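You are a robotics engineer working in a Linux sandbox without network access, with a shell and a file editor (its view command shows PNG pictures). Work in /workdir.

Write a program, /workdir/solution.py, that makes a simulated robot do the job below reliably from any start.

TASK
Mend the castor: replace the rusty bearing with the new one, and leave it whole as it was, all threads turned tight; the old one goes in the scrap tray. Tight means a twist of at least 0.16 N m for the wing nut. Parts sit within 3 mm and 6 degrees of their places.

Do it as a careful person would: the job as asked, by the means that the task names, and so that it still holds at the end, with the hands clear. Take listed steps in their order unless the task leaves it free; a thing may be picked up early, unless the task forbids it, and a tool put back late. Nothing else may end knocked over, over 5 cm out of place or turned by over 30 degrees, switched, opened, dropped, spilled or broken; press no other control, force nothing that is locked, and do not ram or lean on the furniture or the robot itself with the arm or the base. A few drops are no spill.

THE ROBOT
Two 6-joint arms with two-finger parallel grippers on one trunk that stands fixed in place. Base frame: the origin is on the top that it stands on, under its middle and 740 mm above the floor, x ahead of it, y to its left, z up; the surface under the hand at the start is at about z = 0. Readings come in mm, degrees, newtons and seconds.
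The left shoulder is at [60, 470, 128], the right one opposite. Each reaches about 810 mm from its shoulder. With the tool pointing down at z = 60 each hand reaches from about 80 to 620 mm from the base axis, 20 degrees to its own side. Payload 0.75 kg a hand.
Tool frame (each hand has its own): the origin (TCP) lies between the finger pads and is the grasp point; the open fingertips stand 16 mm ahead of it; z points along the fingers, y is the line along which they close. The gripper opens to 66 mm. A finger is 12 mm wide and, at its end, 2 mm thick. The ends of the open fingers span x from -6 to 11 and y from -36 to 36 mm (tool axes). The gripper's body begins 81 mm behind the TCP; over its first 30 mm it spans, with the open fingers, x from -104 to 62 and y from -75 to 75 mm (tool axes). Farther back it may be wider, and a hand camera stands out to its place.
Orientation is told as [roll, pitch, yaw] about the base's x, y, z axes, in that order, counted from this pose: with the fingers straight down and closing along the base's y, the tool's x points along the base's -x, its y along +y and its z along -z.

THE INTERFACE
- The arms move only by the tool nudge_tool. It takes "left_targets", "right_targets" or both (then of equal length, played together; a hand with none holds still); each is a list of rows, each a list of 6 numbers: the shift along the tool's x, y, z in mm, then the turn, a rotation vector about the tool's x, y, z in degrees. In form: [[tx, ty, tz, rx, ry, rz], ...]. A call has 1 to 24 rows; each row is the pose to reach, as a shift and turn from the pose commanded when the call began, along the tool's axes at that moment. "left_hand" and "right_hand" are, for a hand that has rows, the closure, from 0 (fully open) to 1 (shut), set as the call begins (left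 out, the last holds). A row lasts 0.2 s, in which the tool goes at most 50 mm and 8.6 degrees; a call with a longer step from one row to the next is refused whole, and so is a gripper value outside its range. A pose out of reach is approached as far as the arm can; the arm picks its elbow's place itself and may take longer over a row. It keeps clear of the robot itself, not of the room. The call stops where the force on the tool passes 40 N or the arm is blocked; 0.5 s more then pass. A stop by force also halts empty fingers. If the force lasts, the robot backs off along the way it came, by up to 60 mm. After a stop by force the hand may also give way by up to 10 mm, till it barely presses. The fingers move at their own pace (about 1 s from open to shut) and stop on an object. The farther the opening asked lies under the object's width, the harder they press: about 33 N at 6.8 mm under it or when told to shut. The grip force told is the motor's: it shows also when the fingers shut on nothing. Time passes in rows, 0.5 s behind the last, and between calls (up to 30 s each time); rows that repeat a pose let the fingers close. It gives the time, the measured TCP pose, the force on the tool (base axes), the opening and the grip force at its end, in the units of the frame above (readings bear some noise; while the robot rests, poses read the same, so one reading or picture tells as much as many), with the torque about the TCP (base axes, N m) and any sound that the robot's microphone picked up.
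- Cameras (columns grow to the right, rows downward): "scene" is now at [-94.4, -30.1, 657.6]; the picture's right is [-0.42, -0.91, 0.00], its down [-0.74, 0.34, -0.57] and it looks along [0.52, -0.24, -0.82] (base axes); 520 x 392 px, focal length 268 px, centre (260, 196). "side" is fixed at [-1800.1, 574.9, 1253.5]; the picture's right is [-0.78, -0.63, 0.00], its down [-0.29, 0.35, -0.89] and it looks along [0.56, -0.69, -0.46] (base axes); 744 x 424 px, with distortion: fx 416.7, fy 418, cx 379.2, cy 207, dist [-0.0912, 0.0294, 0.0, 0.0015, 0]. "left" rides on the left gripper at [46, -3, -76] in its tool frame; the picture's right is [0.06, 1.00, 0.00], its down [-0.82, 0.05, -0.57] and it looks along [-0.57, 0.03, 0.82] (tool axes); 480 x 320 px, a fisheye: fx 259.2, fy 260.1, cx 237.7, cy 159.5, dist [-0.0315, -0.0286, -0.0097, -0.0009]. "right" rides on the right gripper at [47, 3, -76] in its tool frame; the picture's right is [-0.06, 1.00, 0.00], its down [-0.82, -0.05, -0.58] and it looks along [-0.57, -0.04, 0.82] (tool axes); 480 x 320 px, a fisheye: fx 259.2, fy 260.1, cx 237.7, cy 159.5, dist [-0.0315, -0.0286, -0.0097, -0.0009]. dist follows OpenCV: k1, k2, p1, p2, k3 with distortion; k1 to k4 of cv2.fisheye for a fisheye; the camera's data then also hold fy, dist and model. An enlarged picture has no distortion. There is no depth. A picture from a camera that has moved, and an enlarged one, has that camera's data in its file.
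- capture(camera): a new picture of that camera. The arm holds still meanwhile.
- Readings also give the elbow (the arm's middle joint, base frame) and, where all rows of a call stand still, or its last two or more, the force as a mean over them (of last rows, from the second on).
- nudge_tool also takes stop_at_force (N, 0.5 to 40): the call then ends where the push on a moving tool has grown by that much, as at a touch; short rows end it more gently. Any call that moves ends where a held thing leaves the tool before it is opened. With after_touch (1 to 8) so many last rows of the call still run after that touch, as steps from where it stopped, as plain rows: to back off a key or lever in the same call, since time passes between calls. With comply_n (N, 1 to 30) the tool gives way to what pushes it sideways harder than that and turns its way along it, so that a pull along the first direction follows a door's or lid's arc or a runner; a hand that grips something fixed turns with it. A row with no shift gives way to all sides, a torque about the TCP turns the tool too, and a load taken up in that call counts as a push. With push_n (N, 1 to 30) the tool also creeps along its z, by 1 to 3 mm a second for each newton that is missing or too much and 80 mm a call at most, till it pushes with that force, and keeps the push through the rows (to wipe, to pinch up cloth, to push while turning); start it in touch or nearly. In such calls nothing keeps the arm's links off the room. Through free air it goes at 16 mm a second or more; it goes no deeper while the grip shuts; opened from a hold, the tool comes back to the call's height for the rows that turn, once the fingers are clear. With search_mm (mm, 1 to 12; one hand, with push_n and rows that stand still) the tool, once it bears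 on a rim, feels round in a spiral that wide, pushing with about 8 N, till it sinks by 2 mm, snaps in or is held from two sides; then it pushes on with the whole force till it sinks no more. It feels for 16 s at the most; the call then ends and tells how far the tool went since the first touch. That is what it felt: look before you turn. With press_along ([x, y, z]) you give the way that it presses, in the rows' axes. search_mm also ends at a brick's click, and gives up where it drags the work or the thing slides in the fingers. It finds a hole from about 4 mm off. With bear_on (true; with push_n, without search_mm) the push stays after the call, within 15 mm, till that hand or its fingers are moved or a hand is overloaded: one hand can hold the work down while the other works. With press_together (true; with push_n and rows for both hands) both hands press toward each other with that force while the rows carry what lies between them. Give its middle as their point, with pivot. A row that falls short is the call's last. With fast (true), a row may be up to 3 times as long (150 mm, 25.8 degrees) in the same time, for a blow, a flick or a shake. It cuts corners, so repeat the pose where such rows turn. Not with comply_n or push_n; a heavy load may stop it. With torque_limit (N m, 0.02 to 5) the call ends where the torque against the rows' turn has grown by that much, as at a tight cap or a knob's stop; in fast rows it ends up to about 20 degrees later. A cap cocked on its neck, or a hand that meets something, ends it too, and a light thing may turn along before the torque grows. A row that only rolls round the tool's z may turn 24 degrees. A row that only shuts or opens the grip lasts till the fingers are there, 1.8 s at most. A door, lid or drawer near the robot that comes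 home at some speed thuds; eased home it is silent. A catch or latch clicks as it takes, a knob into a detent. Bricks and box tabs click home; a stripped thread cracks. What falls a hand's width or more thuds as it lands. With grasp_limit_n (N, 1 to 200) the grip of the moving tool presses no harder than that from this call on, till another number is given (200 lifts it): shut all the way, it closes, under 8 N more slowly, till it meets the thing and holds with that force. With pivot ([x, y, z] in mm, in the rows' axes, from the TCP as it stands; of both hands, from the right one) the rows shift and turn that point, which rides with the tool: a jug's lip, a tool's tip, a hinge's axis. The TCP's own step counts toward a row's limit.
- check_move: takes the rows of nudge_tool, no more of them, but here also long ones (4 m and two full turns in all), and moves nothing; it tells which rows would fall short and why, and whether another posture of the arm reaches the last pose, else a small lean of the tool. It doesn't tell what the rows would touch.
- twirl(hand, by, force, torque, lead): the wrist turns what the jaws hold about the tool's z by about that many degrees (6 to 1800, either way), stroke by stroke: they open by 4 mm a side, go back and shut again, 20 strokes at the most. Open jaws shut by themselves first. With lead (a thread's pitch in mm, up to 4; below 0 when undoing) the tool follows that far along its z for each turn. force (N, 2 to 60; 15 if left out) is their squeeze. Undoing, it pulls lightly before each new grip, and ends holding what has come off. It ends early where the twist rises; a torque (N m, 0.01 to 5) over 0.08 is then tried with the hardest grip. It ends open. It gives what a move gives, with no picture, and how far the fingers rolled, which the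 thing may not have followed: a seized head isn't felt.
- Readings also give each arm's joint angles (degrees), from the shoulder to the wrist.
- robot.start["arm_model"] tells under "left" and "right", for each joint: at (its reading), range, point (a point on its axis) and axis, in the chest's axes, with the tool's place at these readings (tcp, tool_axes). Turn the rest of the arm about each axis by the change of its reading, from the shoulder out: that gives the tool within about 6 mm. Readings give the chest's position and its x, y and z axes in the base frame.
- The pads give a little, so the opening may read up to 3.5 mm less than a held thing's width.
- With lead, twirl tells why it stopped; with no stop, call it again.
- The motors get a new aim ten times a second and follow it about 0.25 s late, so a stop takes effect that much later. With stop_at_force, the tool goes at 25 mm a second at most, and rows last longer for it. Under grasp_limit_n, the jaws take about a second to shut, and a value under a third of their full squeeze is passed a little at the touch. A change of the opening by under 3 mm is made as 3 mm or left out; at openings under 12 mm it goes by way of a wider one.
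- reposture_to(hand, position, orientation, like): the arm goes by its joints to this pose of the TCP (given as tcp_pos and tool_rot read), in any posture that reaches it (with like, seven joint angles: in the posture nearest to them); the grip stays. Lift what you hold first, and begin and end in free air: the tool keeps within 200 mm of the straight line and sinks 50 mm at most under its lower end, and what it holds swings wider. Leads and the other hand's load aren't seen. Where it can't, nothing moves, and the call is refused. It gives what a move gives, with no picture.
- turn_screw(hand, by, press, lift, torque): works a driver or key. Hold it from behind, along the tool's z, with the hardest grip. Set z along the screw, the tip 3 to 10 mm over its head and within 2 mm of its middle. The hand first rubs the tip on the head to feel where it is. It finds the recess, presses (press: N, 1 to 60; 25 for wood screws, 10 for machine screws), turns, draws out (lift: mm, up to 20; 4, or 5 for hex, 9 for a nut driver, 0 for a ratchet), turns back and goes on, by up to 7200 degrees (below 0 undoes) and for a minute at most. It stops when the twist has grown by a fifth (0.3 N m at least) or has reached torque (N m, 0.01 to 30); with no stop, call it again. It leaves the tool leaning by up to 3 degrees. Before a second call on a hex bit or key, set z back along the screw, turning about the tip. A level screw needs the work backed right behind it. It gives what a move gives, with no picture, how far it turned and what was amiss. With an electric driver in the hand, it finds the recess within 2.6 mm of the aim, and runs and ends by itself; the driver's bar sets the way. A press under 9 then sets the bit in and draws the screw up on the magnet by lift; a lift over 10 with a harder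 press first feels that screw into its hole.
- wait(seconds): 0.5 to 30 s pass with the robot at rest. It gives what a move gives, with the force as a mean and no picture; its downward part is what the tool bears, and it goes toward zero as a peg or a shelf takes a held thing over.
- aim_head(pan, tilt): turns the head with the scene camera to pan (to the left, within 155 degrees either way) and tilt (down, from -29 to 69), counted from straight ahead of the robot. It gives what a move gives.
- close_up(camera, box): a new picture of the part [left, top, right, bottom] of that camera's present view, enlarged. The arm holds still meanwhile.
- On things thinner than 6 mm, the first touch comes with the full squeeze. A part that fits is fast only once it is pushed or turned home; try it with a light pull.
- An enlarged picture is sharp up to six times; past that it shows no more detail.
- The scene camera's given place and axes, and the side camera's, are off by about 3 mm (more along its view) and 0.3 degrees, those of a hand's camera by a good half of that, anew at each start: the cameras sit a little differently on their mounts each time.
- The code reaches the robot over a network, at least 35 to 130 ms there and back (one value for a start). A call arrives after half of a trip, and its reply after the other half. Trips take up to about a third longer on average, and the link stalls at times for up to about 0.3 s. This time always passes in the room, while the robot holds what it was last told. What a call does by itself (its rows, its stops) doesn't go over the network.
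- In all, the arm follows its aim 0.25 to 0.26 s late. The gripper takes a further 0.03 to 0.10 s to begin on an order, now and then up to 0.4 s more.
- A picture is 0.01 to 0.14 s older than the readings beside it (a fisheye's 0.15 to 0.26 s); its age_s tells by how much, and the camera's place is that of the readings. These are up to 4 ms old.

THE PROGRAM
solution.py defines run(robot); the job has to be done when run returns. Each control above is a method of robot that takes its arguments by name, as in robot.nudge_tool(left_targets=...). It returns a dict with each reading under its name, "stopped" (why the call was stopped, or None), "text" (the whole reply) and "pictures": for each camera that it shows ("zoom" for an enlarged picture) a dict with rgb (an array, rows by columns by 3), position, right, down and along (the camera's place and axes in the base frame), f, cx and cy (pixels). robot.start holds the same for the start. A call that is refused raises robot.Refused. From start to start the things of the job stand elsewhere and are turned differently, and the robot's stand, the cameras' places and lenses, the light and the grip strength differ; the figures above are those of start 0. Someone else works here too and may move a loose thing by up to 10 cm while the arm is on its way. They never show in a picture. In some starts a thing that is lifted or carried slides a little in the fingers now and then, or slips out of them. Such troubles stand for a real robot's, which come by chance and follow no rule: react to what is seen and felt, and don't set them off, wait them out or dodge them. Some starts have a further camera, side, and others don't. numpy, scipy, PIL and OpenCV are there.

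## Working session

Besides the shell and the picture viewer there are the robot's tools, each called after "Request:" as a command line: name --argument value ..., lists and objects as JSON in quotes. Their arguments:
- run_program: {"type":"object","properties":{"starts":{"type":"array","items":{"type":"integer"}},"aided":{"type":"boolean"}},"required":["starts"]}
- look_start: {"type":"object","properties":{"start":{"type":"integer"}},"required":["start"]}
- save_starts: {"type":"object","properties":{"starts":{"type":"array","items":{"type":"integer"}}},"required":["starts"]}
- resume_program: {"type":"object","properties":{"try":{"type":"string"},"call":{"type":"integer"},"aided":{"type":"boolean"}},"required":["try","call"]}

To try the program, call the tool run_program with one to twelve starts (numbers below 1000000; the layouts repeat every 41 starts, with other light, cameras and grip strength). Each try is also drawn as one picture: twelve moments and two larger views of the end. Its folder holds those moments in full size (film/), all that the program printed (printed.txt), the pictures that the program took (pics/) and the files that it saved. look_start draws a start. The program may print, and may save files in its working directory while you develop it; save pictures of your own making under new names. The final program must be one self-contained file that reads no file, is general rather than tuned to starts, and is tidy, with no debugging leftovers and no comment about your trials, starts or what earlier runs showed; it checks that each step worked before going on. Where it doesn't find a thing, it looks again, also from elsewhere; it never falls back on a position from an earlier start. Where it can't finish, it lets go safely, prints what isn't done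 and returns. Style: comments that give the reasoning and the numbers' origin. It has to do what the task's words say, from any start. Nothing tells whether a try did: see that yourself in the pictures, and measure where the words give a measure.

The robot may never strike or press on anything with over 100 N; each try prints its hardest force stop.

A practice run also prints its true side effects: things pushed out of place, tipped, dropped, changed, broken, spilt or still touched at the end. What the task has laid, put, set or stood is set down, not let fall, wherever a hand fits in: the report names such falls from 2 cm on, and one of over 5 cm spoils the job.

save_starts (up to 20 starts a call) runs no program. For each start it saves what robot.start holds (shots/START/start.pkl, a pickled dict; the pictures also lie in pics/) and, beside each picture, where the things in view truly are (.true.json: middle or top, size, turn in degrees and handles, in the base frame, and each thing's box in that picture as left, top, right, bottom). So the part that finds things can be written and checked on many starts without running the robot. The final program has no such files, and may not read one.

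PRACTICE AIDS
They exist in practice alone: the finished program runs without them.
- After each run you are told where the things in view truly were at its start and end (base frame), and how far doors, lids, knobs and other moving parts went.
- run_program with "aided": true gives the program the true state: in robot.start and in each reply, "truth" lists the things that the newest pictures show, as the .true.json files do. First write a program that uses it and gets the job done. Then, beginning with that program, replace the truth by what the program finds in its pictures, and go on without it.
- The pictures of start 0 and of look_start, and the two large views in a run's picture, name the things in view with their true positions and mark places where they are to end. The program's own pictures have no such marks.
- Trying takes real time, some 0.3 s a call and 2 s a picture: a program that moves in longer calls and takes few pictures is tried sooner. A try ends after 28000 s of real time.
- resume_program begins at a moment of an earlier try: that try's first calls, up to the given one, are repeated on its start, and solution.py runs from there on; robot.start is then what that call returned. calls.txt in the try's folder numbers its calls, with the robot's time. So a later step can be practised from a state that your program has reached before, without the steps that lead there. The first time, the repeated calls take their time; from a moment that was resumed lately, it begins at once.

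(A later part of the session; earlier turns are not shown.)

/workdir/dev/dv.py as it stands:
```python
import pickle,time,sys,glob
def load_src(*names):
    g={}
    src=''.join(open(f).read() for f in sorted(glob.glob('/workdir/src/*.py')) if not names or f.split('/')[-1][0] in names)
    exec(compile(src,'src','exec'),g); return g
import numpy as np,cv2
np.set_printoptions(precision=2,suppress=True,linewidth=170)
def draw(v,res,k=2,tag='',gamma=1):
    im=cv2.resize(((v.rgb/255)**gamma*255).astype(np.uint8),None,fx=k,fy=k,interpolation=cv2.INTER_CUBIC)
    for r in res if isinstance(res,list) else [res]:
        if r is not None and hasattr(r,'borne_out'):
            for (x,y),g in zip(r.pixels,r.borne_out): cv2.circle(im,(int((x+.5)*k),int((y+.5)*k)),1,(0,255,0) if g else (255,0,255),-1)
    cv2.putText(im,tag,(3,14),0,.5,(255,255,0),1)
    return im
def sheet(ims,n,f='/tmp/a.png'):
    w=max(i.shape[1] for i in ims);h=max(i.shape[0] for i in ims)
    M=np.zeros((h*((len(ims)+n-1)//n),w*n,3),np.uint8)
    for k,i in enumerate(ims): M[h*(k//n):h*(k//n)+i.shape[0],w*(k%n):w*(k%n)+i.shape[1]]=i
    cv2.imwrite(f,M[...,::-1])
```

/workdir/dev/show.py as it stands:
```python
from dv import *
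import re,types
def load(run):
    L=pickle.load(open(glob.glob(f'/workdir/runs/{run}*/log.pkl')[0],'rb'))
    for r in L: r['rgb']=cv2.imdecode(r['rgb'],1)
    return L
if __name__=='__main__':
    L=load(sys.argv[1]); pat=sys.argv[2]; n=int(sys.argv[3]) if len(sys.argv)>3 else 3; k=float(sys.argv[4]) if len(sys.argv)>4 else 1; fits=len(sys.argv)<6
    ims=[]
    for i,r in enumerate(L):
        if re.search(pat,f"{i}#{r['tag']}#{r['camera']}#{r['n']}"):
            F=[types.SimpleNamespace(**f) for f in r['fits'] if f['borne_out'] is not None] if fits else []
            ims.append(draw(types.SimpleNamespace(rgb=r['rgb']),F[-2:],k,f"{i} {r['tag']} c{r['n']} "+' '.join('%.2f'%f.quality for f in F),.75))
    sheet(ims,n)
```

```bash
cd /workdir/dev; python - <<'EOF'
from show import *
ims=[]
L=load('062_start119')
for i in range(50,62):
    r=L[i]; F=[types.SimpleNamespace(**f) for f in r['fits'] if f['borne_out'] is not None]
    ims.append(draw(types.SimpleNamespace(rgb=r['rgb']),F[:1],0.7,f"{i} c{r['n']} {r['tag']}",.7))
sheet(ims,4)
EOF
```

```text
(no output)
```

View /tmp/a.png

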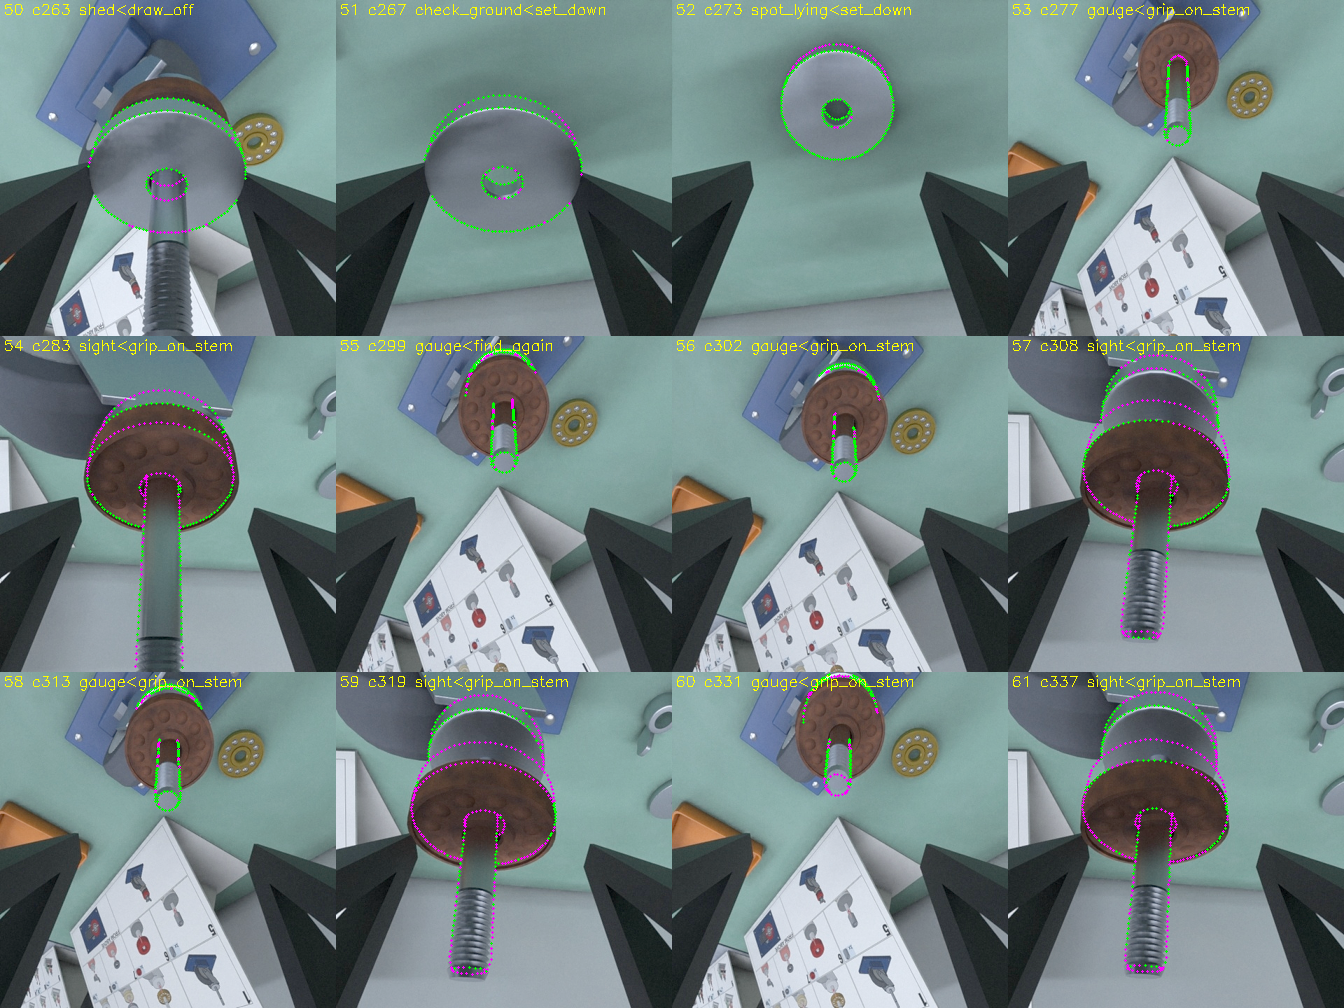

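```bash
cd /workdir; wc -l src/*; cat src/a_core.py
```

```text
   384 src/a_core.py
   110 src/b_parts.py
   310 src/c_arm.py
   161 src/d_room.py
   271 src/e_find.py
   706 src/f_job.py
  1942 total
"""Mends the castor: takes it apart down to the rusty bearing, scraps that, and builds it up anew.

The head's camera tells where things lie. The arms' readings are millimetres and degrees off, so
each grip and each threading is guided by the hand's own camera: the parts' outlines are fitted
to the picture's edges, and the readings are corrected by the result. Units: mm, degrees, N.
"""
import contextlib
import itertools

import cv2
import numpy as np
from scipy import ndimage
from scipy.spatial.transform import Rotation

UP = np.array([0.0, 0.0, 1.0])
FLAT = np.array([1.0, 1.0, 0.0])
LEVEL = np.eye(3)
DOWN = np.diag([-1.0, 1.0, -1.0])  # the tool's axes at roll = pitch = yaw = 0
norm = np.linalg.norm


class Mishap(Exception):
    """A step went otherwise than planned: look again, and try anew."""


class Impasse(Exception):
    """The job can't be finished."""


def unit(v):
    return np.asarray(v, float) / np.maximum(norm(v, axis=-1, keepdims=True), 1e-12)


def rot(x=0.0, y=0.0, z=0.0):
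    """The matrix of a rotation vector in degrees."""
    return Rotation.from_rotvec([x, y, z], degrees=True).as_matrix()


def rotvec(R):
    return Rotation.from_matrix(R).as_rotvec(degrees=True)


def bearing_of(v):
    """The compass angle of a vector about the vertical, in degrees."""
    return np.degrees(np.arctan2(v[1], v[0]))


def toward(angle):
    return rot(z=angle)[:, 0]


def circle(radius, count=12):
    return radius * np.array([toward(360 * i / count) for i in range(count)])


def wrap(angle, period=360.0):
    return (angle + period / 2) % period - period / 2


def tilt_of(axis):
    return np.degrees(np.arccos(np.clip(axis[2], -1, 1)))


def tipped(axes):
    return tilt_of(axes[:, 2]) > 7


def righting(axis):
    """The shortest rotation that makes a unit vector vertical."""
    return rot(*unit(np.cross(axis, UP)) * tilt_of(axis))


def levelled(axes, up=UP):
    """These axes, turned so that `up`, a direction told in them, is vertical."""
    return righting(axes @ up) @ axes


def tool_axes(heading, lean, spin=0.0):
    """Fingers down, their tips leaning toward `heading`; with no spin they close square to it."""
    return rot(z=heading) @ rot(y=-lean) @ DOWN @ rot(z=spin)


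# ---------------------------------------------------------------------------------------------
# Pictures, and shapes fitted to their edges
# ---------------------------------------------------------------------------------------------

class View:
    """A picture with its camera, pinhole or fisheye."""

    def __init__(self, picture, camera, mat_hue):
        self.rgb, self.camera, self.mat_hue = np.asarray(picture["rgb"]), camera, mat_hue
        self.size = np.array(self.rgb.shape[1::-1])
        self.p = np.array(picture["position"], float)
        u, _, vt = np.linalg.svd(np.array([picture[k] for k in ("right", "down", "along")]).T)
        self.R = u @ vt
        self.f = np.array([picture["f"], picture.get("fy", picture["f"])], float)
        self.c = np.array([picture["cx"], picture["cy"]]) - 0.5  # array indices are pixel centres
        self.dist = picture["dist"] if picture.get("model") == "fisheye" else None
        self.blockers = []  # shapes in the way, with their poses in the camera's frame
        self.gradients = {}

    def stretch(self, angle):
        return 1 + sum(k * angle ** (2 * i + 2) for i, k in enumerate(self.dist))

    def project(self, points):
        q = (np.asarray(points, float) - self.p) @ self.R
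        if self.dist is None:
            return q[..., :2] / np.maximum(q[..., 2:], 1e-3) * self.f + self.c
        # The fisheye's polynomial holds to 1.2 rad, which lies beyond the picture's corners.
        angle = np.minimum(np.arctan2(norm(q[..., :2], axis=-1, keepdims=True), q[..., 2:]), 1.2)
        return unit(q[..., :2]) * angle * self.stretch(angle) * self.f + self.c

    def ray(self, pixels):
        m = (np.asarray(pixels, float) - self.c) / self.f
        radius = norm(m, axis=-1, keepdims=True)
        angle = np.arctan(radius)
        if self.dist is not None:
            for _ in range(12):
                angle = np.minimum(radius / self.stretch(angle), 1.2)
        return np.concatenate([unit(m) * np.sin(angle), np.cos(angle)], -1) @ self.R.T

    def on_plane(self, pixels, z):
        ray = self.ray(pixels)
        return self.p + ray * (z - self.p[2]) / np.minimum(ray[..., 2:], -1e-3)

    def block(self, shape, p, R):
        self.blockers.append((shape, self.R.T @ (p - self.p), self.R.T @ R))

    def shows(self, points):
        pixels, sight = self.project(points), (points - self.p) @ self.R
        seen = ((pixels > 3) & (pixels < self.size - 4)).all(-1)
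        if self.dist is not None:
            seen &= norm((pixels - self.c) / self.f, axis=-1) < 0.96  # the fisheye's corners are black
        for shape, p, R in self.blockers:
            # Only the stretch of each line of sight that passes the shape needs to be followed.
            near = unit(sight[seen]) * np.minimum(norm(sight[seen], axis=1, keepdims=True), norm(p) + 35)
            seen[seen] = ~shape.hides((near - p) @ R, -R.T @ p)
        return seen

    def colour(self, points):
        """Red and blue against green, in logarithms and counted from the mat's, and log brightness.

        The first two are a hue that stays the same in shadow and under any colour cast.
        """
        image = np.log(cv2.GaussianBlur(self.rgb.astype(np.float32), (0, 0), 1.0) + 6)
        red, green, blue = np.moveaxis(sample(image, np.atleast_3d(self.project(points).T).T), -1, 0)
        colour = np.stack([red - green, blue - green, (red + green + blue) / 3], -1)
        return colour.reshape(np.shape(points)) - [*self.mat_hue, 0]

    def edge_strength(self, pixels, normals, offsets, blur):
        """For each edge point, how much of an edge along it there is at each offset across it."""
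        if blur not in self.gradients:
            # The root evens out the contrast between dark and bright parts.
            image = np.sqrt(self.rgb.astype(np.float32) / 255 + 0.02)
            image = cv2.GaussianBlur(image, (0, 0), blur)
            self.gradients[blur] = [cv2.Sobel(image, -1, dx, 1 - dx, ksize=1) * blur / 2
                                    for dx in (1, 0)]
        nx, ny = normals[:, None, :1], normals[:, None, 1:]
        across = pixels[:, None] + normals[:, None] * np.asarray(offsets)[:, None]
        along = np.concatenate([ny, -nx], -1) * 1.5 * blur
        gx, gy = (sum(sample(g, across + k * along) for k in (-1, 0, 1)) / 3
                  for g in self.gradients[blur])
        return np.maximum(norm(gx * nx + gy * ny, axis=2) - 1.5 * norm(gx * ny - gy * nx, axis=2), 0)


def sample(image, pixels):
    pixels = np.asarray(pixels, np.float32)
    return cv2.remap(image, pixels[..., 0], pixels[..., 1], cv2.INTER_LINEAR)


class Turned:
    """A solid of revolution about z; its outline runs anticlockwise in (radius, height)."""
    CELL = 0.2  # mm, of the raster that tells inside from outside
    STEP = 1.6  # mm between edge points

    def __init__(self, outline):
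        self.outline = np.array(outline, float)
        self.floor = self.outline[:, 1].min() - 1
        corners = (self.outline - [0, self.floor]) / self.CELL
        corners[corners[:, 0] == 0, 0] = -10
        raster = np.zeros(corners.max(0)[::-1].astype(int) + 5, np.uint8)
        cv2.fillPoly(raster, [np.round(corners * 16).astype(np.int32)], 1, shift=4)
        # Shrunk by a cell, so that a solid doesn't hide its own visible edges.
        self.raster = cv2.erode(raster, np.ones((3, 3), np.uint8)).astype(bool)

    def section(self, radius, height):
        rows, columns = self.raster.shape
        return self.raster[np.clip(np.round((height - self.floor) / self.CELL), 0, rows - 1).astype(int),
                           np.minimum(np.round(radius / self.CELL), columns - 1).astype(int)]

    def holds(self, points):
        return self.section(np.hypot(points[..., 0], points[..., 1]), points[..., 2])

    def corners(self):
        return np.vstack([circle(r) + z * UP for r, z in self.outline])

    def edges(self, eye):
        """Points, tangents and weights of the contours and sharp rims that face the eye."""
        sides = np.roll(self.outline, -1, 0) - self.outline
        normals = unit(sides[:, ::-1] * [1, -1])
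        eye_radius, eye_angle = max(np.hypot(*eye[:2]), 1e-6), np.arctan2(eye[1], eye[0])
        for i, (r, z) in enumerate(self.outline):
            if r > 0:
                t = np.linspace(0, 2 * np.pi, int(2 * np.pi * r / self.STEP), endpoint=False)
                before, after = (n[0] * (eye_radius * np.cos(t) - r) + n[1] * (eye[2] - z) > 0
                                 for n in (normals[i - 1], normals[i]))
                contour = (before != after) & (sides[i - 1] @ normals[i] > 0)
                keep = contour | (before & after & (normals[i - 1] @ normals[i] < 0.8))
                t = t[keep] + eye_angle
                # A rim between two visible faces is fainter and less sure than a contour.
                yield (np.c_[r * np.cos(t), r * np.sin(t), np.full(len(t), z)],
                       np.c_[-np.sin(t), np.cos(t), 0 * t], np.where(contour[keep], 1, 0.5))
            count = int(norm(sides[i]) / self.STEP + 0.5)
            if normals[i, 0] > 1e-3 and count:
                cosine = (r - normals[i, 1] * (eye[2] - z) / normals[i, 0]) / eye_radius
                line = self.outline[i] + np.outer((np.arange(count) + 0.5) / count, sides[i])
                for sign in (1, -1) if abs(cosine) < 1 else ():
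                    plane = np.array([toward(np.degrees(eye_angle + sign * np.arccos(cosine))), UP])
                    yield line @ plane, np.tile(unit(sides[i]) @ plane, (count, 1)), np.ones(count)


class Wings(Turned):
    """Two flat wings along x with that outline and thickness."""

    def __init__(self, outline, thickness):
        super().__init__(outline)
        self.half = thickness / 2

    def holds(self, points):
        return self.section(abs(points[..., 0]), points[..., 2]) & (abs(points[..., 1]) < self.half - 0.2)

    def corners(self):
        return np.array([(x * r, y * self.half, z) for r, z in self.outline for x in (-1, 1) for y in (-1, 1)])

    def edges(self, eye):
        for start, side in zip(self.outline, np.diff(self.outline, axis=0)):
            count = int(norm(side) / self.STEP + 1)
            line = start + np.outer((np.arange(count) + 0.5) / count, side)
            for plane in (np.array([[1.0, 0, 0], UP]), np.array([[-1.0, 0, 0], UP])):
                for y in (-self.half, self.half):
                    yield (line @ plane + [0, y, 0], np.tile(unit(side) @ plane, (count, 1)),
                           np.full(count, 0.7))


class Box:
    """A block between two corners, perhaps with another one as a hollow in it."""

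    def __init__(self, low, high, hollow=None):
        self.low, self.high, self.hollow = np.array(low, float), np.array(high, float), hollow

    def holds(self, points, skin=0.3):
        inside = ((points > self.low + skin) & (points < self.high - skin)).all(-1)
        return inside & ~self.hollow.holds(points, -skin) if self.hollow else inside

    def edges(self, eye):
        """The level edges, short of the corners, which may be rounded."""
        for axis, across in ((0, 1), (1, 0)):
            along = np.arange(self.low[axis] + 7, self.high[axis] - 7, 4.0)
            for side, level in itertools.product((self.low, self.high), repeat=2):
                points = np.outer(along, LEVEL[axis]) + side[across] * LEVEL[across] + level[2] * UP
                yield points, np.tile(LEVEL[axis], (len(along), 1)), np.ones(len(along))
        if self.hollow:
            yield from self.hollow.edges(eye)


class Shape:
    """Solids, each with its offset from the shape's origin."""
    STRIDES = np.r_[np.arange(0.5, 10, 0.5), np.arange(10, 120, 1.2)]  # mm along a line of sight

    def __init__(self, solids=(), placed=()):
        self.solids = [(solid, np.zeros(3)) for solid in solids] + list(placed)

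    def hides(self, points, eye):
        sight = points[:, None] + unit(eye - points)[:, None] * self.STRIDES[:, None]
        return np.any([solid.holds(sight - at).any(1) for solid, at in self.solids], 0)

    def edges(self, eye):
        pieces = [(points + at, tangents, weights) for solid, at in self.solids
                  for points, tangents, weights in solid.edges(eye - at)]
        points, tangents, weights = map(np.concatenate, zip(*pieces))
        seen = ~self.hides(points, eye)
        return points[seen], tangents[seen], weights[seen]


class Fit:
    """The pose (p, R) at which a shape's edges lie best on a picture's, near a first guess.

    `play` (mm) and `turn` (degrees, about `pivot`) tell how unsure that guess is along the
    base's axes. `quality` is the share of the visible edges that the picture bears out.
    """
    # A shape in its true pose has some 0.7 to 0.9, since steel mirrors the mat and so loses
    # edges; chance gives up to about 0.45.
    GOOD, FAIR = 0.65, 0.52

    def __init__(self, view, shape, p, R, play, turn, pivot=(0, 0, 0)):
        self.view, self.shape, self.pivot = view, shape, np.array(pivot, float)
        self.p, self.R, self.moved, self.quality = np.array(p, float), R, np.zeros(6), 0.0
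        self.prior = np.r_[np.broadcast_to(play, 3), np.broadcast_to(turn, 3)] + 1e-4
        spread, random = np.diag(self.prior), np.random.default_rng(0)
        for blur in (2.0, 1.4):
            if not self.linearise():
                return
            self.search(spread, blur, random)
            # What is left to find afterwards: half the first guess's spread, or some 3 pixels.
            known = np.diag(4 / self.prior ** 2) + self.J.T @ self.J / len(self.J) / 9
            spread = np.linalg.cholesky(np.linalg.inv(known))
        for reach in (4.0, 3.0, 2.5, 2.5):
            if not self.linearise():
                return
            self.refine(reach)

    def linearise(self):
        """Project the edges; J tells how far each moves across itself per mm and degree."""
        view = self.view
        points, tangents, weights = self.shape.edges(self.R.T @ (view.p - self.p))
        points, tangents = points @ self.R.T + self.p, tangents @ self.R.T
        seen = view.shows(points)
        points, tangents, self.weights = points[seen], tangents[seen], weights[seen]
        self.pixels = view.project(points)
        self.normals = unit(view.project(points + 0.05 * tangents) - self.pixels)[:, ::-1] * [-1, 1]
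        shift = np.stack([((view.project(points + 0.05 * axis) - self.pixels) * self.normals).sum(1)
                          for axis in np.eye(3)], 1) / 0.05
        self.J = np.c_[shift, np.radians(np.cross(points - self.p - self.R @ self.pivot, shift))]
        return len(points) >= 20

    def step(self, change):
        pivot = self.p + self.R @ self.pivot
        self.R = rot(*change[3:]) @ self.R
        self.p = pivot + change[:3] - self.R @ self.pivot
        self.moved += change

    def search(self, spread, blur, random):
        """Try random poses in ever smaller clouds round the best ones."""
        reach = int(np.clip(3 * norm(self.J @ spread, axis=1).max() + 4, 6, 90))
        strength = self.view.edge_strength(self.pixels, self.normals,
                                           np.arange(-reach, reach + 0.1, 0.5), blur)
        strength /= strength + 0.015  # about the picture's grain: any clear edge counts alike
        strength -= 0.7 * ndimage.uniform_filter1d(strength, 41, axis=1, mode="nearest")  # clutter
        strength *= self.weights[:, None] / self.weights.sum()
        best = np.zeros((1, 6))
        for scale, count in ((1, 5000), (0.4, 2500), (0.2, 1500), (0.08, 1000)):
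            cloud = random.normal(size=(count, 6)) @ spread.T * scale
            tried = np.vstack([best, best[random.integers(len(best), size=count)] + cloud])
            cells = np.clip(np.round((tried @ self.J.T + reach) * 2), 0, 4 * reach).astype(int)
            score = strength[np.arange(len(strength)), cells].sum(1)
            score -= 0.004 * (((self.moved + tried) / self.prior) ** 2).sum(1)
            best = tried[np.argsort(-score)[:max(3, int(60 * scale))]]
        self.step(best[0])

    def refine(self, reach):
        """Pull each point to the nearest clear edge within `reach` pixels, by robust least squares."""
        offsets = np.arange(-reach - 0.5, reach + 0.6, 0.5)
        strength = self.view.edge_strength(self.pixels, self.normals, offsets, 1.0)
        middle = strength[:, 1:-1]
        appeal = middle / (middle + 0.02) * np.exp(-0.85 * (offsets[1:-1] / reach) ** 2)
        appeal *= (middle >= strength[:, :-2]) & (middle > strength[:, 2:])
        peak = appeal.argmax(1) + 1
        a, b, c = (strength[np.arange(len(peak)), peak + k] for k in (-1, 0, 1))
        clear = np.clip(b / 0.012 - 0.25, 0, 1) * (appeal.max(1) > 0)
        miss = np.where(clear > 0, offsets[peak] + 0.25 * (a - c) / np.minimum(a - 2 * b + c, -1e-9), 0)
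        change = np.zeros(6)
        for _ in range(5):
            # Neighbouring points err alike, so all together count as 60 at most.
            w = self.weights * clear * min(1, 60 / len(miss)) / (1 + ((miss - self.J @ change) / 0.9) ** 2) ** 2
            change = np.linalg.solve(self.J.T @ (self.J * w[:, None]) + np.diag(self.prior ** -2),
                                     self.J.T @ (w * miss) - self.moved / self.prior ** 2)
        self.step(change)
        self.borne_out = (clear > 0.3) & (abs(miss - self.J @ change) < 1.5)
        self.quality = self.weights @ self.borne_out / self.weights.sum()


def find_pose(view, shape, p, R, play, turn, pivot=(0, 0, 0)):
    """A Fit; where the first guess proves too far off, one from a wider search or from guesses round it."""
    best = Fit(view, shape, p, R, play, turn, pivot)
    tries = [(p, wider, Fit.GOOD) for wider in (2, 4)]
    tries += [(p + view.R @ aside * play, 1.5, Fit.FAIR + 0.04) for aside in np.vstack([circle(3, 6), circle(6, 12)])]
    for start, wider, enough in tries:
        if best.quality < enough:
            rough = Fit(view, shape, start, R, np.multiply(play, wider), np.multiply(turn, wider ** 0.7), pivot)
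            fine = Fit(view, shape, rough.p, rough.R, play, turn, pivot)
            best = fine if fine.quality > best.quality + 0.05 else best
    return best
```

```bash
cd /workdir; cat src/b_parts.py src/c_arm.py
```

```text
# ---------------------------------------------------------------------------------------------
# The hand, the castor and its parts. Sizes are the gripper's data, or read off the pictures.
# ---------------------------------------------------------------------------------------------

TIP = np.array([3.7, 0.0, 15.0])  # the middle between the fingertips, in the tool frame
OPEN = 66.0


class Fingers:
    """The two V-shaped fingers at some opening, in the tool frame."""

    def __init__(self, gap):
        self.half = gap / 2

    @staticmethod
    def section(back):
        """So far behind the tips: half the width, and the inner and outer face beyond the gap."""
        return 5.5 + 0.38 * back, 0.1 * back - 0.7, 2 + 0.42 * back

    def holds(self, points):
        back, out = TIP[2] + 0.5 - points[..., 2], abs(points[..., 1]) - self.half
        width, inner, outer = self.section(back)
        return (back > 0) & (back < 70) & (abs(points[..., 0] - TIP[0]) < width) & (out > inner) & (out < outer)

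    def edges(self, _eye):
        """The three edges of each tip that the hand's camera sees against the background."""
        lines = ((-1.2, -0.2, [9.9, 0, 0]), (-1.2, -0.2, [-11.3, 3.1, -30]), (8.7, 1.3, [3.4, 8.5, -18]))
        points, tangents = zip(*((([x, self.half + y, TIP[2]] + np.multiply(way, t)) * side, unit(way) * side)
                                 for x, y, way in lines for t in np.linspace(0.08, 0.92, 12)
                                 for side in ([1, 1, 1], [1, -1, 1])))
        return np.array(points), np.array(tangents), np.ones(len(points))

    def hull(self):
        return np.array([[TIP[0] + x * width, side * (self.half + y), TIP[2] - back, 0]
                         for back in (0, 4, 9, 16, 25, 36, 50, 65, 80)
                         for width, *faces in [self.section(back)]
                         for x, y, side in itertools.product((-1, 0, 1), faces, (-1, 1))])


# Balls (x, y, z, radius) that outline the gripper: its rail, the bracket, the camera, the motor.
BODY = np.array([*itertools.product((-30, 0, 30), np.linspace(-75, 75, 9), (-81, -111), [0]),
                 *itertools.product((-104, -80, -55), (-25, 0, 25), (-100, -145), [0]),
                 (50, 0, -80, 18), (50, 0, -110, 18), (0, 0, -150, 40), (0, 0, -200, 40)])

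# Hues as View.colour gives them. Dark plastic has the hue of steel, at a third of its brightness.
HUES = {"mat": (0, 0), "blue": (0, 0.45), "orange": (0.85, -0.55), "red": (1.3, 0), "gold": (0.42, -0.6),
        "rust": (0.72, -0.12), "grey": (0.2, 0.12)}


def hue_is(colour, name):
    """Whether that is the nearest of the known hues."""
    nearest = norm(colour[..., None, :2] - np.array(list(HUES.values())), axis=-1).argmin(-1)
    return nearest == list(HUES).index(name)


def ring(outer, height, bore=7.1, mouth=7.5):
    return Turned([(bore, 0), (outer, 0), (outer, height), (mouth, height)])


class Part:
    """A loose part; heights count from its foot.

    seat: the foot's height on the castor; width: between the fingers; hold: the height of the
    fingertips on it, above any wider part below; squeeze: the grip, gentle on rubber and plastic;
    rests: the tilts about its x at which it can lie still, and look otherwise than upright.
    """

    def __init__(self, name, solids, hue, seat, width, hold, squeeze=200, rests=(90,)):
        self.name, self.solids, self.shape, self.hue = name, solids, Shape(solids), hue
        self.seat, self.width, self.hold, self.squeeze, self.rests = seat, width, hold, squeeze, rests
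        outlines = np.vstack([solid.outline for solid in solids])
        self.radius, self.height = outlines.max(0)
        self.middle = UP * self.height / 2
        self.waist = UP * outlines[outlines[:, 0] == self.radius, 1].mean()
        self.corners = np.vstack([solid.corners() for solid in solids])
        # The nut's hub is gripped on the tool's axis, so that the wrist can roll about it.
        self.winged = len(solids) > 1
        self.pinch = TIP * [not self.winged, 1, 1]

    def span(self, axes):
        """The fingers' gap on it. One that has tipped over is gripped where it is widest."""
        return 2 * self.radius if tipped(axes) else self.width


OLD = Part("rusty bearing", [ring(26, 9)], "rust", seat=128, width=52, hold=2.5)
NEW = Part("new bearing", [ring(26, 9)], "gold", seat=128, width=52, hold=2.5)
RACE = Part("top race", [ring(28, 7.8)], "grey", seat=137, width=56, hold=1.5)
COVER = Part("dust cover", [Turned([(7, 0), (29, 0), (29, 6.9), (27.5, 8), (14, 12), (7.5, 11.8)])],
             "grey", seat=145, width=58, hold=2.0, squeeze=25, rests=(90, 180))
SLEEVE = Part("steel sleeve", [ring(11, 30)], "grey", seat=157, width=22, hold=14.0)
BUMPER = Part("red bumper", [Turned([(12.5, 0), (25.5, 0), (27.3, 0.5), (28.5, 1.8), (29, 3.5), (29, 18.5),
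                                     (28.5, 20.2), (27.3, 21.5), (25.5, 22), (16, 22), (12.2, 19.8)])],
              "red", seat=157, width=58, hold=8.0, squeeze=15)
WASHER = Part("thick washer", [ring(18, 6, mouth=7.1)], "grey", seat=187, width=35, hold=0.0)
NUT = Part("wing nut", [Turned([(6.5, 0), (11.7, 0), (10, 14.5), (6.5, 14.5)]),
                        Wings([(11, 3), (20.5, 7.3), (22, 9), (25.3, 21.3), (23.3, 24), (17, 24), (10, 14.5)], 4.6)],
           "grey", seat=193.8, width=22, hold=6.0, squeeze=20, rests=(90, 132, 180))
KEPT = [RACE, COVER, SLEEVE, BUMPER, WASHER, NUT]  # in the order of the leaflet, from the bearing up

STEM_TOP = 212.3
THREAD_END = 204.2  # the nut's foot, where it leaves the thread
PITCH = 1.75  # M12
STEM = Turned([(0, 120), (24.5, 120), (24.3, 128), (5.95, 128), (5.95, 209.6), (4.9, STEM_TOP), (0, STEM_TOP)])
# The castor's frame has its origin on the table under the stem, and its x toward the wheel.
PLATE = Box((-54, -53, 0), (114, 53, 9))
FRAME = [Box((0, -34, 0), (68, 34, 35)), Box((-16, -17, 0), (84, 17, 110)),  # chocks, wheel
         Box((-26, -26, 0), (26, 26, 121)), Box((20, -31, 0), (52, 31, 100))]  # the fork's head, its legs
TRAY = Box((-55, -65, 0), (55, 65, 28), Box((-52, -62, 4), (52, 62, 28)))


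# ---------------------------------------------------------------------------------------------
# The arms
# ---------------------------------------------------------------------------------------------

class Link:
    """Calls the robot and remembers the newest value of every reading."""

    def __init__(self, robot):
        self.robot, self.state, self.mat_hues = robot, dict(robot.start), {}

    def __call__(self, control, **arguments):
        try:
            reply = getattr(self.robot, control)(**arguments)
        except self.robot.Refused as refusal:
            raise Mishap(f"{control} was refused: {refusal}") from None
        self.state.update(reply)
        return reply

    def picture(self, camera, box=None):
        if box is None:
            picture = self("capture", camera=camera)["pictures"][camera]
        else:
            picture = self("close_up", camera=camera, box=[float(b) for b in box])["pictures"]["zoom"]
        return View(picture, camera, self.mat_hues.get(camera, np.zeros(2)))

    def learn_hue(self, view, points):
        """Most of these points are on the mat: that gives its hue as this camera sees it."""
        view.mat_hue = view.mat_hue + np.median(view.colour(points[view.shows(points)]), 0)[:2]
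        self.mat_hues[view.camera] = view.mat_hue


class Chain:
    """An arm's kinematics, from the model that the robot gives of itself."""
    JOINTS = [0, 1, 3, 4, 5, 6]  # the third of the seven readings belongs to no joint

    def __init__(self, model, chest, chest_axes):
        frame = np.array(chest_axes, float).T
        self.rest = np.array(model["at"], float)[self.JOINTS]
        self.range = np.array(model["range"], float)[self.JOINTS]
        self.points = np.array(model["point"], float)[self.JOINTS] @ frame.T + chest
        self.axes = unit(np.array(model["axis"], float)[self.JOINTS] @ frame.T)
        self.p = frame @ model["tcp"] + chest
        u, _, vt = np.linalg.svd(frame @ np.array(model["tool_axes"]).T)
        self.R = u @ vt
        self.shoulder, elbow, wrist = self.points[[1, 2, 4]]
        self.length, self.hand = norm(elbow - self.shoulder) + norm(wrist - elbow), norm(self.p - wrist)

    def links(self, q):
        """The TCP's place and axes, and a point on each joint with its axis."""
        R, t, points, axes = LEVEL, np.zeros(3), [], []
        turns = Rotation.from_rotvec(self.axes * (q - self.rest)[:, None], degrees=True).as_matrix()
        for turn, point, axis in zip(turns, self.points, self.axes):
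            points.append(R @ point + t)
            axes.append(R @ axis)
            R, t = R @ turn, t + R @ (point - turn @ point)
        return R @ self.p + t, R @ self.R, np.array(points), np.array(axes)

    def forward(self, q):
        """The TCP's place and axes, and their change per degree of each joint."""
        p, R, points, axes = self.links(q)
        return p, R, np.vstack([np.radians(np.cross(axes, p - points)).T, axes.T])

    def inverse(self, p, R, q=None):
        if q is None:
            q = self.rest.copy()
            if R[2, 0] < -0.65:
                q[4] = -30  # to lean by over 40 degrees, the wrist bends the other way
            q[0] += self.axes[0, 2] * wrap(bearing_of(p - self.hand * R[:, 2] - self.shoulder))
            q[5] += rotvec(R @ self.forward(q)[1].T) @ self.forward(q)[2][3:, 5]
        for _ in range(30):
            at, axes, J = self.forward(q)
            step = np.linalg.solve(J.T @ J + 1e-4 * np.eye(6), J.T @ np.r_[p - at, rotvec(R @ axes.T)])
            q = q + step * min(1, 15 / max(abs(step).max(), 1e-9))
            if abs(step).max() < 0.01:
                break
        return q

    def slack(self, p, R):
        """How much farther the wrist could be from the shoulder, in mm."""
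        return self.length - norm(p - self.hand * R[:, 2] - self.shoulder)


class Arm:
    """Moves one arm. Its poses are true ones: the readings, corrected by what its camera saw."""
    PLAY = np.array([0.25, 0.58, 0.30, 0.2, 0.08, 0.2])  # degrees that friction keeps each joint behind
    NEAR = (115, 0, 365, 250)  # the part of the hand's picture that holds the fingertips and the work

    def __init__(self, link, side):
        self.link, self.side, state = link, side, link.state
        self.chain = Chain(state["arm_model"][side], np.array(state["chest position"]), state["chest axes"])
        self.lag = np.zeros(6)
        self.shift, self.skew = np.zeros(3), LEVEL  # from the pose as read to the true one
        self.errors = []  # poses, each with the shift and skew that were seen there
        self.mount = None  # from the camera's given place to its true one, in the tool frame
        self.part, self.grasp = None, None  # what is held, and its pose in the tool frame
        self.askew = False  # whether it had tipped over when it was gripped

    def reading(self, name):
        return np.array(self.link.state[f"{self.side}_{name}"], float)

    def read_pose(self):
        turn = Rotation.from_euler("xyz", self.reading("tool_rot"), degrees=True)
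        return self.reading("tcp_pos"), turn.as_matrix() @ DOWN

    def pose(self):
        p, R = self.read_pose()
        return p + self.shift, self.skew @ R

    def tip(self):
        p, R = self.pose()
        return p + R @ TIP

    def gap(self):
        return float(self.reading("finger_gap"))

    def load(self):
        """The pose of the part that is held."""
        p, R = self.pose()
        return p + R @ self.grasp[0], R @ self.grasp[1]

    def set_load(self, place, axes):
        p, R = self.pose()
        self.grasp = R.T @ (place - p), R.T @ axes

    def load_lean(self):
        """The lean of the hand at which the held part is upright."""
        return bearing_of(-self.grasp[1][[2, 0], 2])

    def pose_for_load(self, place, heading):
        """The tool's pose that has the held part upright with its foot at this place."""
        R = tool_axes(heading, 0)
        R = righting(R @ self.grasp[1][:, 2]) @ R
        return place - R @ self.grasp[0], R

    def joints(self):
        """The joint angles, which are read to 0.1 degree, refined by the finer reading of the pose."""
        q = self.reading("joint angles")[Chain.JOINTS]
        (p, R), (at, axes, J) = self.read_pose(), self.chain.forward(q)
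        sure = 1 / np.repeat([0.15, 0.06], 3)
        A, miss = J * sure[:, None], sure * np.r_[p - at, rotvec(R @ axes.T)]
        return q + np.clip(np.linalg.solve(A.T @ A + np.eye(6) / 0.04 ** 2, A.T @ miss), -0.1, 0.1)

    def slack(self, p, R):
        return self.chain.slack(p - self.shift, self.skew.T @ R)

    def joints_for(self, p, R, slack=10):
        """The joint angles for a pose, or None if it leaves less slack: so many mm, or half as many degrees."""
        if self.slack(p, R) < slack:
            return None
        q = self.chain.inverse(p - self.shift, self.skew.T @ R)
        # Rolled by more than 117 degrees, the gripper's bracket would come against the forearm.
        spare = min(*(q - self.chain.range[:, 0]), *(self.chain.range[:, 1] - q), 117 - abs(q[5]))
        return q if spare > slack / 2 and norm(self.chain.forward(q)[0] + self.shift - p) < 1 else None

    def heading(self, p):
        """The way that the arm points when it reaches for p."""
        return bearing_of(p - self.chain.shoulder)

    def nudge(self, rows, gap=None, **options):
        if gap is not None:
            options[f"{self.side}_hand"] = float(np.clip(1 - gap / OPEN, 0, 1))
        stopped = self.link("nudge_tool", **{f"{self.side}_targets": rows}, **options)["stopped"]
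        if self.part and (self.gap() < self.part.width - 9 or "left the tool" in (stopped or "")):
            name, self.part, self.lag = self.part.name, None, np.zeros(6)
            raise Mishap(f"the {name} has left the fingers")
        if stopped:
            self.lag = np.zeros(6)
            if not {"torque_limit", "search_mm", "stop_at_force"} & options.keys():
                raise Mishap(stopped)
        return stopped

    def drive(self, path, rest=0, **options):
        """Play a list of joint angles, one a row, each led by the play of its joints."""
        path, rows = [self.joints()] + list(path), []
        p0, R0, _ = self.chain.forward(path[0] + self.lag)
        for i in range(1, len(path)):
            trend = path[min(i + 2, len(path) - 1)] - path[max(min(i - 1, len(path) - 4), 0)]
            self.lag += (np.sign(trend) * self.PLAY - self.lag) * np.clip((abs(trend) - 0.03) / 0.05, 0, 1)
            p, R, _ = self.chain.forward(path[i] + self.lag)
            rows.append(np.r_[R0.T @ (p - p0), rotvec(R0.T @ R)].tolist())
        self.nudge(rows + rows[-1:] * rest, **options)
        self.lag = np.clip(path[-1] + self.lag - self.joints(), -self.PLAY, self.PLAY)

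    @staticmethod
    def easing(distance, angle, speed):
        """Row by row, the share of a move that starts and ends softly (250 mm/s^2, 30 degrees/s)."""
        seconds = max(1.5 * distance / speed, 1.5 * angle / 30, np.sqrt(6 * distance / 250))
        count = max(int(np.ceil(seconds / 0.2)), 1)
        t = np.arange(1, count + 1) / count
        return t * t * (3 - 2 * t)

    def play(self, path, rest=0, **options):
        """Like drive, in as many calls as it takes."""
        for start in range(0, len(path), 22):
            self.drive(path[start:start + 22], rest * (start + 22 >= len(path)), **options)

    def swing(self, goal, **options):
        """Go to these joint angles, each joint at a steady share of its way."""
        q = self.joints()
        poses = [self.chain.forward(q + (goal - q) * t) for t in np.linspace(0, 1, 7)]
        distance = 6 * max(norm(a[0] - b[0]) for a, b in zip(poses, poses[1:]))
        angle = 6 * max(norm(rotvec(a[1].T @ b[1])) for a, b in zip(poses, poses[1:]))
        self.play([q + (goal - q) * t for t in self.easing(distance, angle, 190)], **options)

    def line(self, p, R=None, speed=80, **options):
        """Go in a straight line."""
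        (p0, R0), path = self.pose(), [self.joints()]
        at, axes, _ = self.chain.forward(path[0])
        turn = rotvec((R0 if R is None else R) @ R0.T)
        for t in self.easing(norm(p - p0), norm(turn), speed):
            step = at + (p - p0) * t, rot(*turn * t) @ axes
            if self.chain.slack(*step) < min(1, self.chain.slack(at, axes)):
                raise Mishap("a straight move would lead out of reach")
            path.append(self.chain.inverse(*step, path[-1]))
        self.play(path[1:], **options)

    def trim(self, p, R, **options):
        """Make up a small miss, if possible without the shoulder's joints, which move in jerks."""
        q, (p0, R0) = self.joints(), self.pose()
        J, miss = self.chain.forward(q)[2], np.r_[p - p0, rotvec(R @ R0.T)]
        sure = 1 / np.array([0.3, 0.3, 0.5, 0.8, 0.8, 0.8])  # mm and degrees that matter alike
        choices = []
        for free, price in (([2, 3, 4, 5], 0), ([0, 2, 3, 4, 5], 1), ([1, 2, 3, 4, 5], 5), (range(6), 6)):
            A, step = J[:, free] * sure[:, None], np.zeros(6)
            step[list(free)] = np.linalg.solve(A.T @ A + np.eye(len(free)), A.T @ (sure * miss))
            choices.append((norm(sure * (J @ step - miss)) ** 2 + price, step))
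        step = min(choices, key=lambda choice: choice[0])[1]
        self.drive([q + step * t for t in (0.3, 0.7, 1)], **options)

    def reach(self, p, R, within=1.0, tries=4, **options):
        """Go to a pose and make up for what the soft joints fall short."""
        for _ in range(tries):
            p0, R0 = self.pose()
            angle = norm(rotvec(R @ R0.T))
            if norm((p - p0) / within) < 1 and angle < 2:
                break
            (self.trim if norm(p - p0) < 10 and angle < 3 else self.line)(p, R, **options)

    def roll(self, angle, rise=0.0, pace=22.5, **options):
        """Turn about the tool's z, clockwise from above, by `pace` degrees a row."""
        count = max(int(np.ceil(abs(angle) / pace)), 1)
        return self.nudge([[0, 0, -rise * i / count, 0, 0, angle * i / count] for i in range(1, count + 1)],
                          **options)

    def press(self, force, rows=8, way=-UP, **options):
        """Creep along `way` till the hand presses with this force, or back till it does no more."""
        self.nudge([[0.0] * 6] * rows, push_n=force, press_along=(way @ self.read_pose()[1]).tolist(), **options)

    def relax(self):
        """Sink to a touch. That stop unbends the arm, which would else spring aside when the fingers open."""
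        self.nudge([[*(-8 * UP @ self.read_pose()[1]), 0, 0, 0]], stop_at_force=1)

    def open(self, gap=OPEN):
        self.part = None
        self.nudge([[0.0] * 6], gap)

    def take(self, part, place, axes):
        """Shut the fingers on a part in that pose; their gap tells whether they have got it."""
        self.nudge([[0.0] * 6], 0, grasp_limit_n=part.squeeze)
        # The pads give by up to 3.5 mm, and rubber a little more.
        if not -4.5 < self.gap() - part.span(axes) < 2.5:
            raise Mishap(f"the fingers are {self.gap():.0f} mm apart on the {part.name}")
        self.part, self.askew = part, tipped(axes)
        self.set_load(place, axes)

    def look(self, box=NEAR):
        """A picture from the hand, with the camera's true place and the fingers marked as in the way."""
        view = self.link.picture(self.side, box)
        p, R = self.read_pose()
        view.p = p + self.shift + self.skew @ (view.p - p + R @ self.mount)
        view.R = self.skew @ view.R
        view.block(Shape([Fingers(self.gap())]), *self.pose())
        if self.part:
            self.check_load(view)
        return view

    def check_load(self, view):
        """See how the held part really sits, since it may slide and tip in the fingers."""
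        part = self.part
        fit = find_pose(view, part.shape, *self.load(), 2, 3, (part.hold + 3) * UP)
        if fit.quality > Fit.FAIR:
            self.set_load(fit.p, fit.R)
        view.load_seen = fit.quality > Fit.FAIR
        view.block(part.shape, *self.load())

    def calibrate(self):
        """Find how the camera really sits on the hand, from where it sees the fingertips."""
        view, (p, R) = self.link.picture(self.side, self.NEAR), self.read_pose()
        fit = Fit(view, Fingers(self.gap()), p, R, 2.5, 0)
        if fit.quality > 0.8:
            self.mount = R.T @ (p - fit.p)
            # The upper third of the picture lies between the fingertips and the foot of the arm.
            pixels = np.array(list(itertools.product(*np.linspace((9, 9), view.size * [0.98, 0.35], 30).T)))
            self.link.learn_hue(view, view.p + 300 * view.ray(pixels))

    def correct(self, view, fit, place, up=UP, keep=True):
        """What was fitted is known to be at `place`, its `up` vertical: blame the difference on the readings."""
        (p, R), back = self.pose(), righting(fit.R @ up)
        self.shift, self.skew = self.shift + place + back @ (p - fit.p) - p, back @ self.skew
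        view.p, view.R = place + back @ (view.p - fit.p), back @ view.R
        if keep:
            self.errors = [error for error in self.errors if norm(error[0] - p) > 25] + [(p, R, self.shift, self.skew)]

    def recall(self, p, R):
        """Expect the readings to err at this pose as they did at the most similar one."""
        if self.errors:
            self.shift, self.skew = min(self.errors, key=lambda error: norm(error[0] - p)
                                        + norm(rotvec(error[1].T @ R)))[2:]
```

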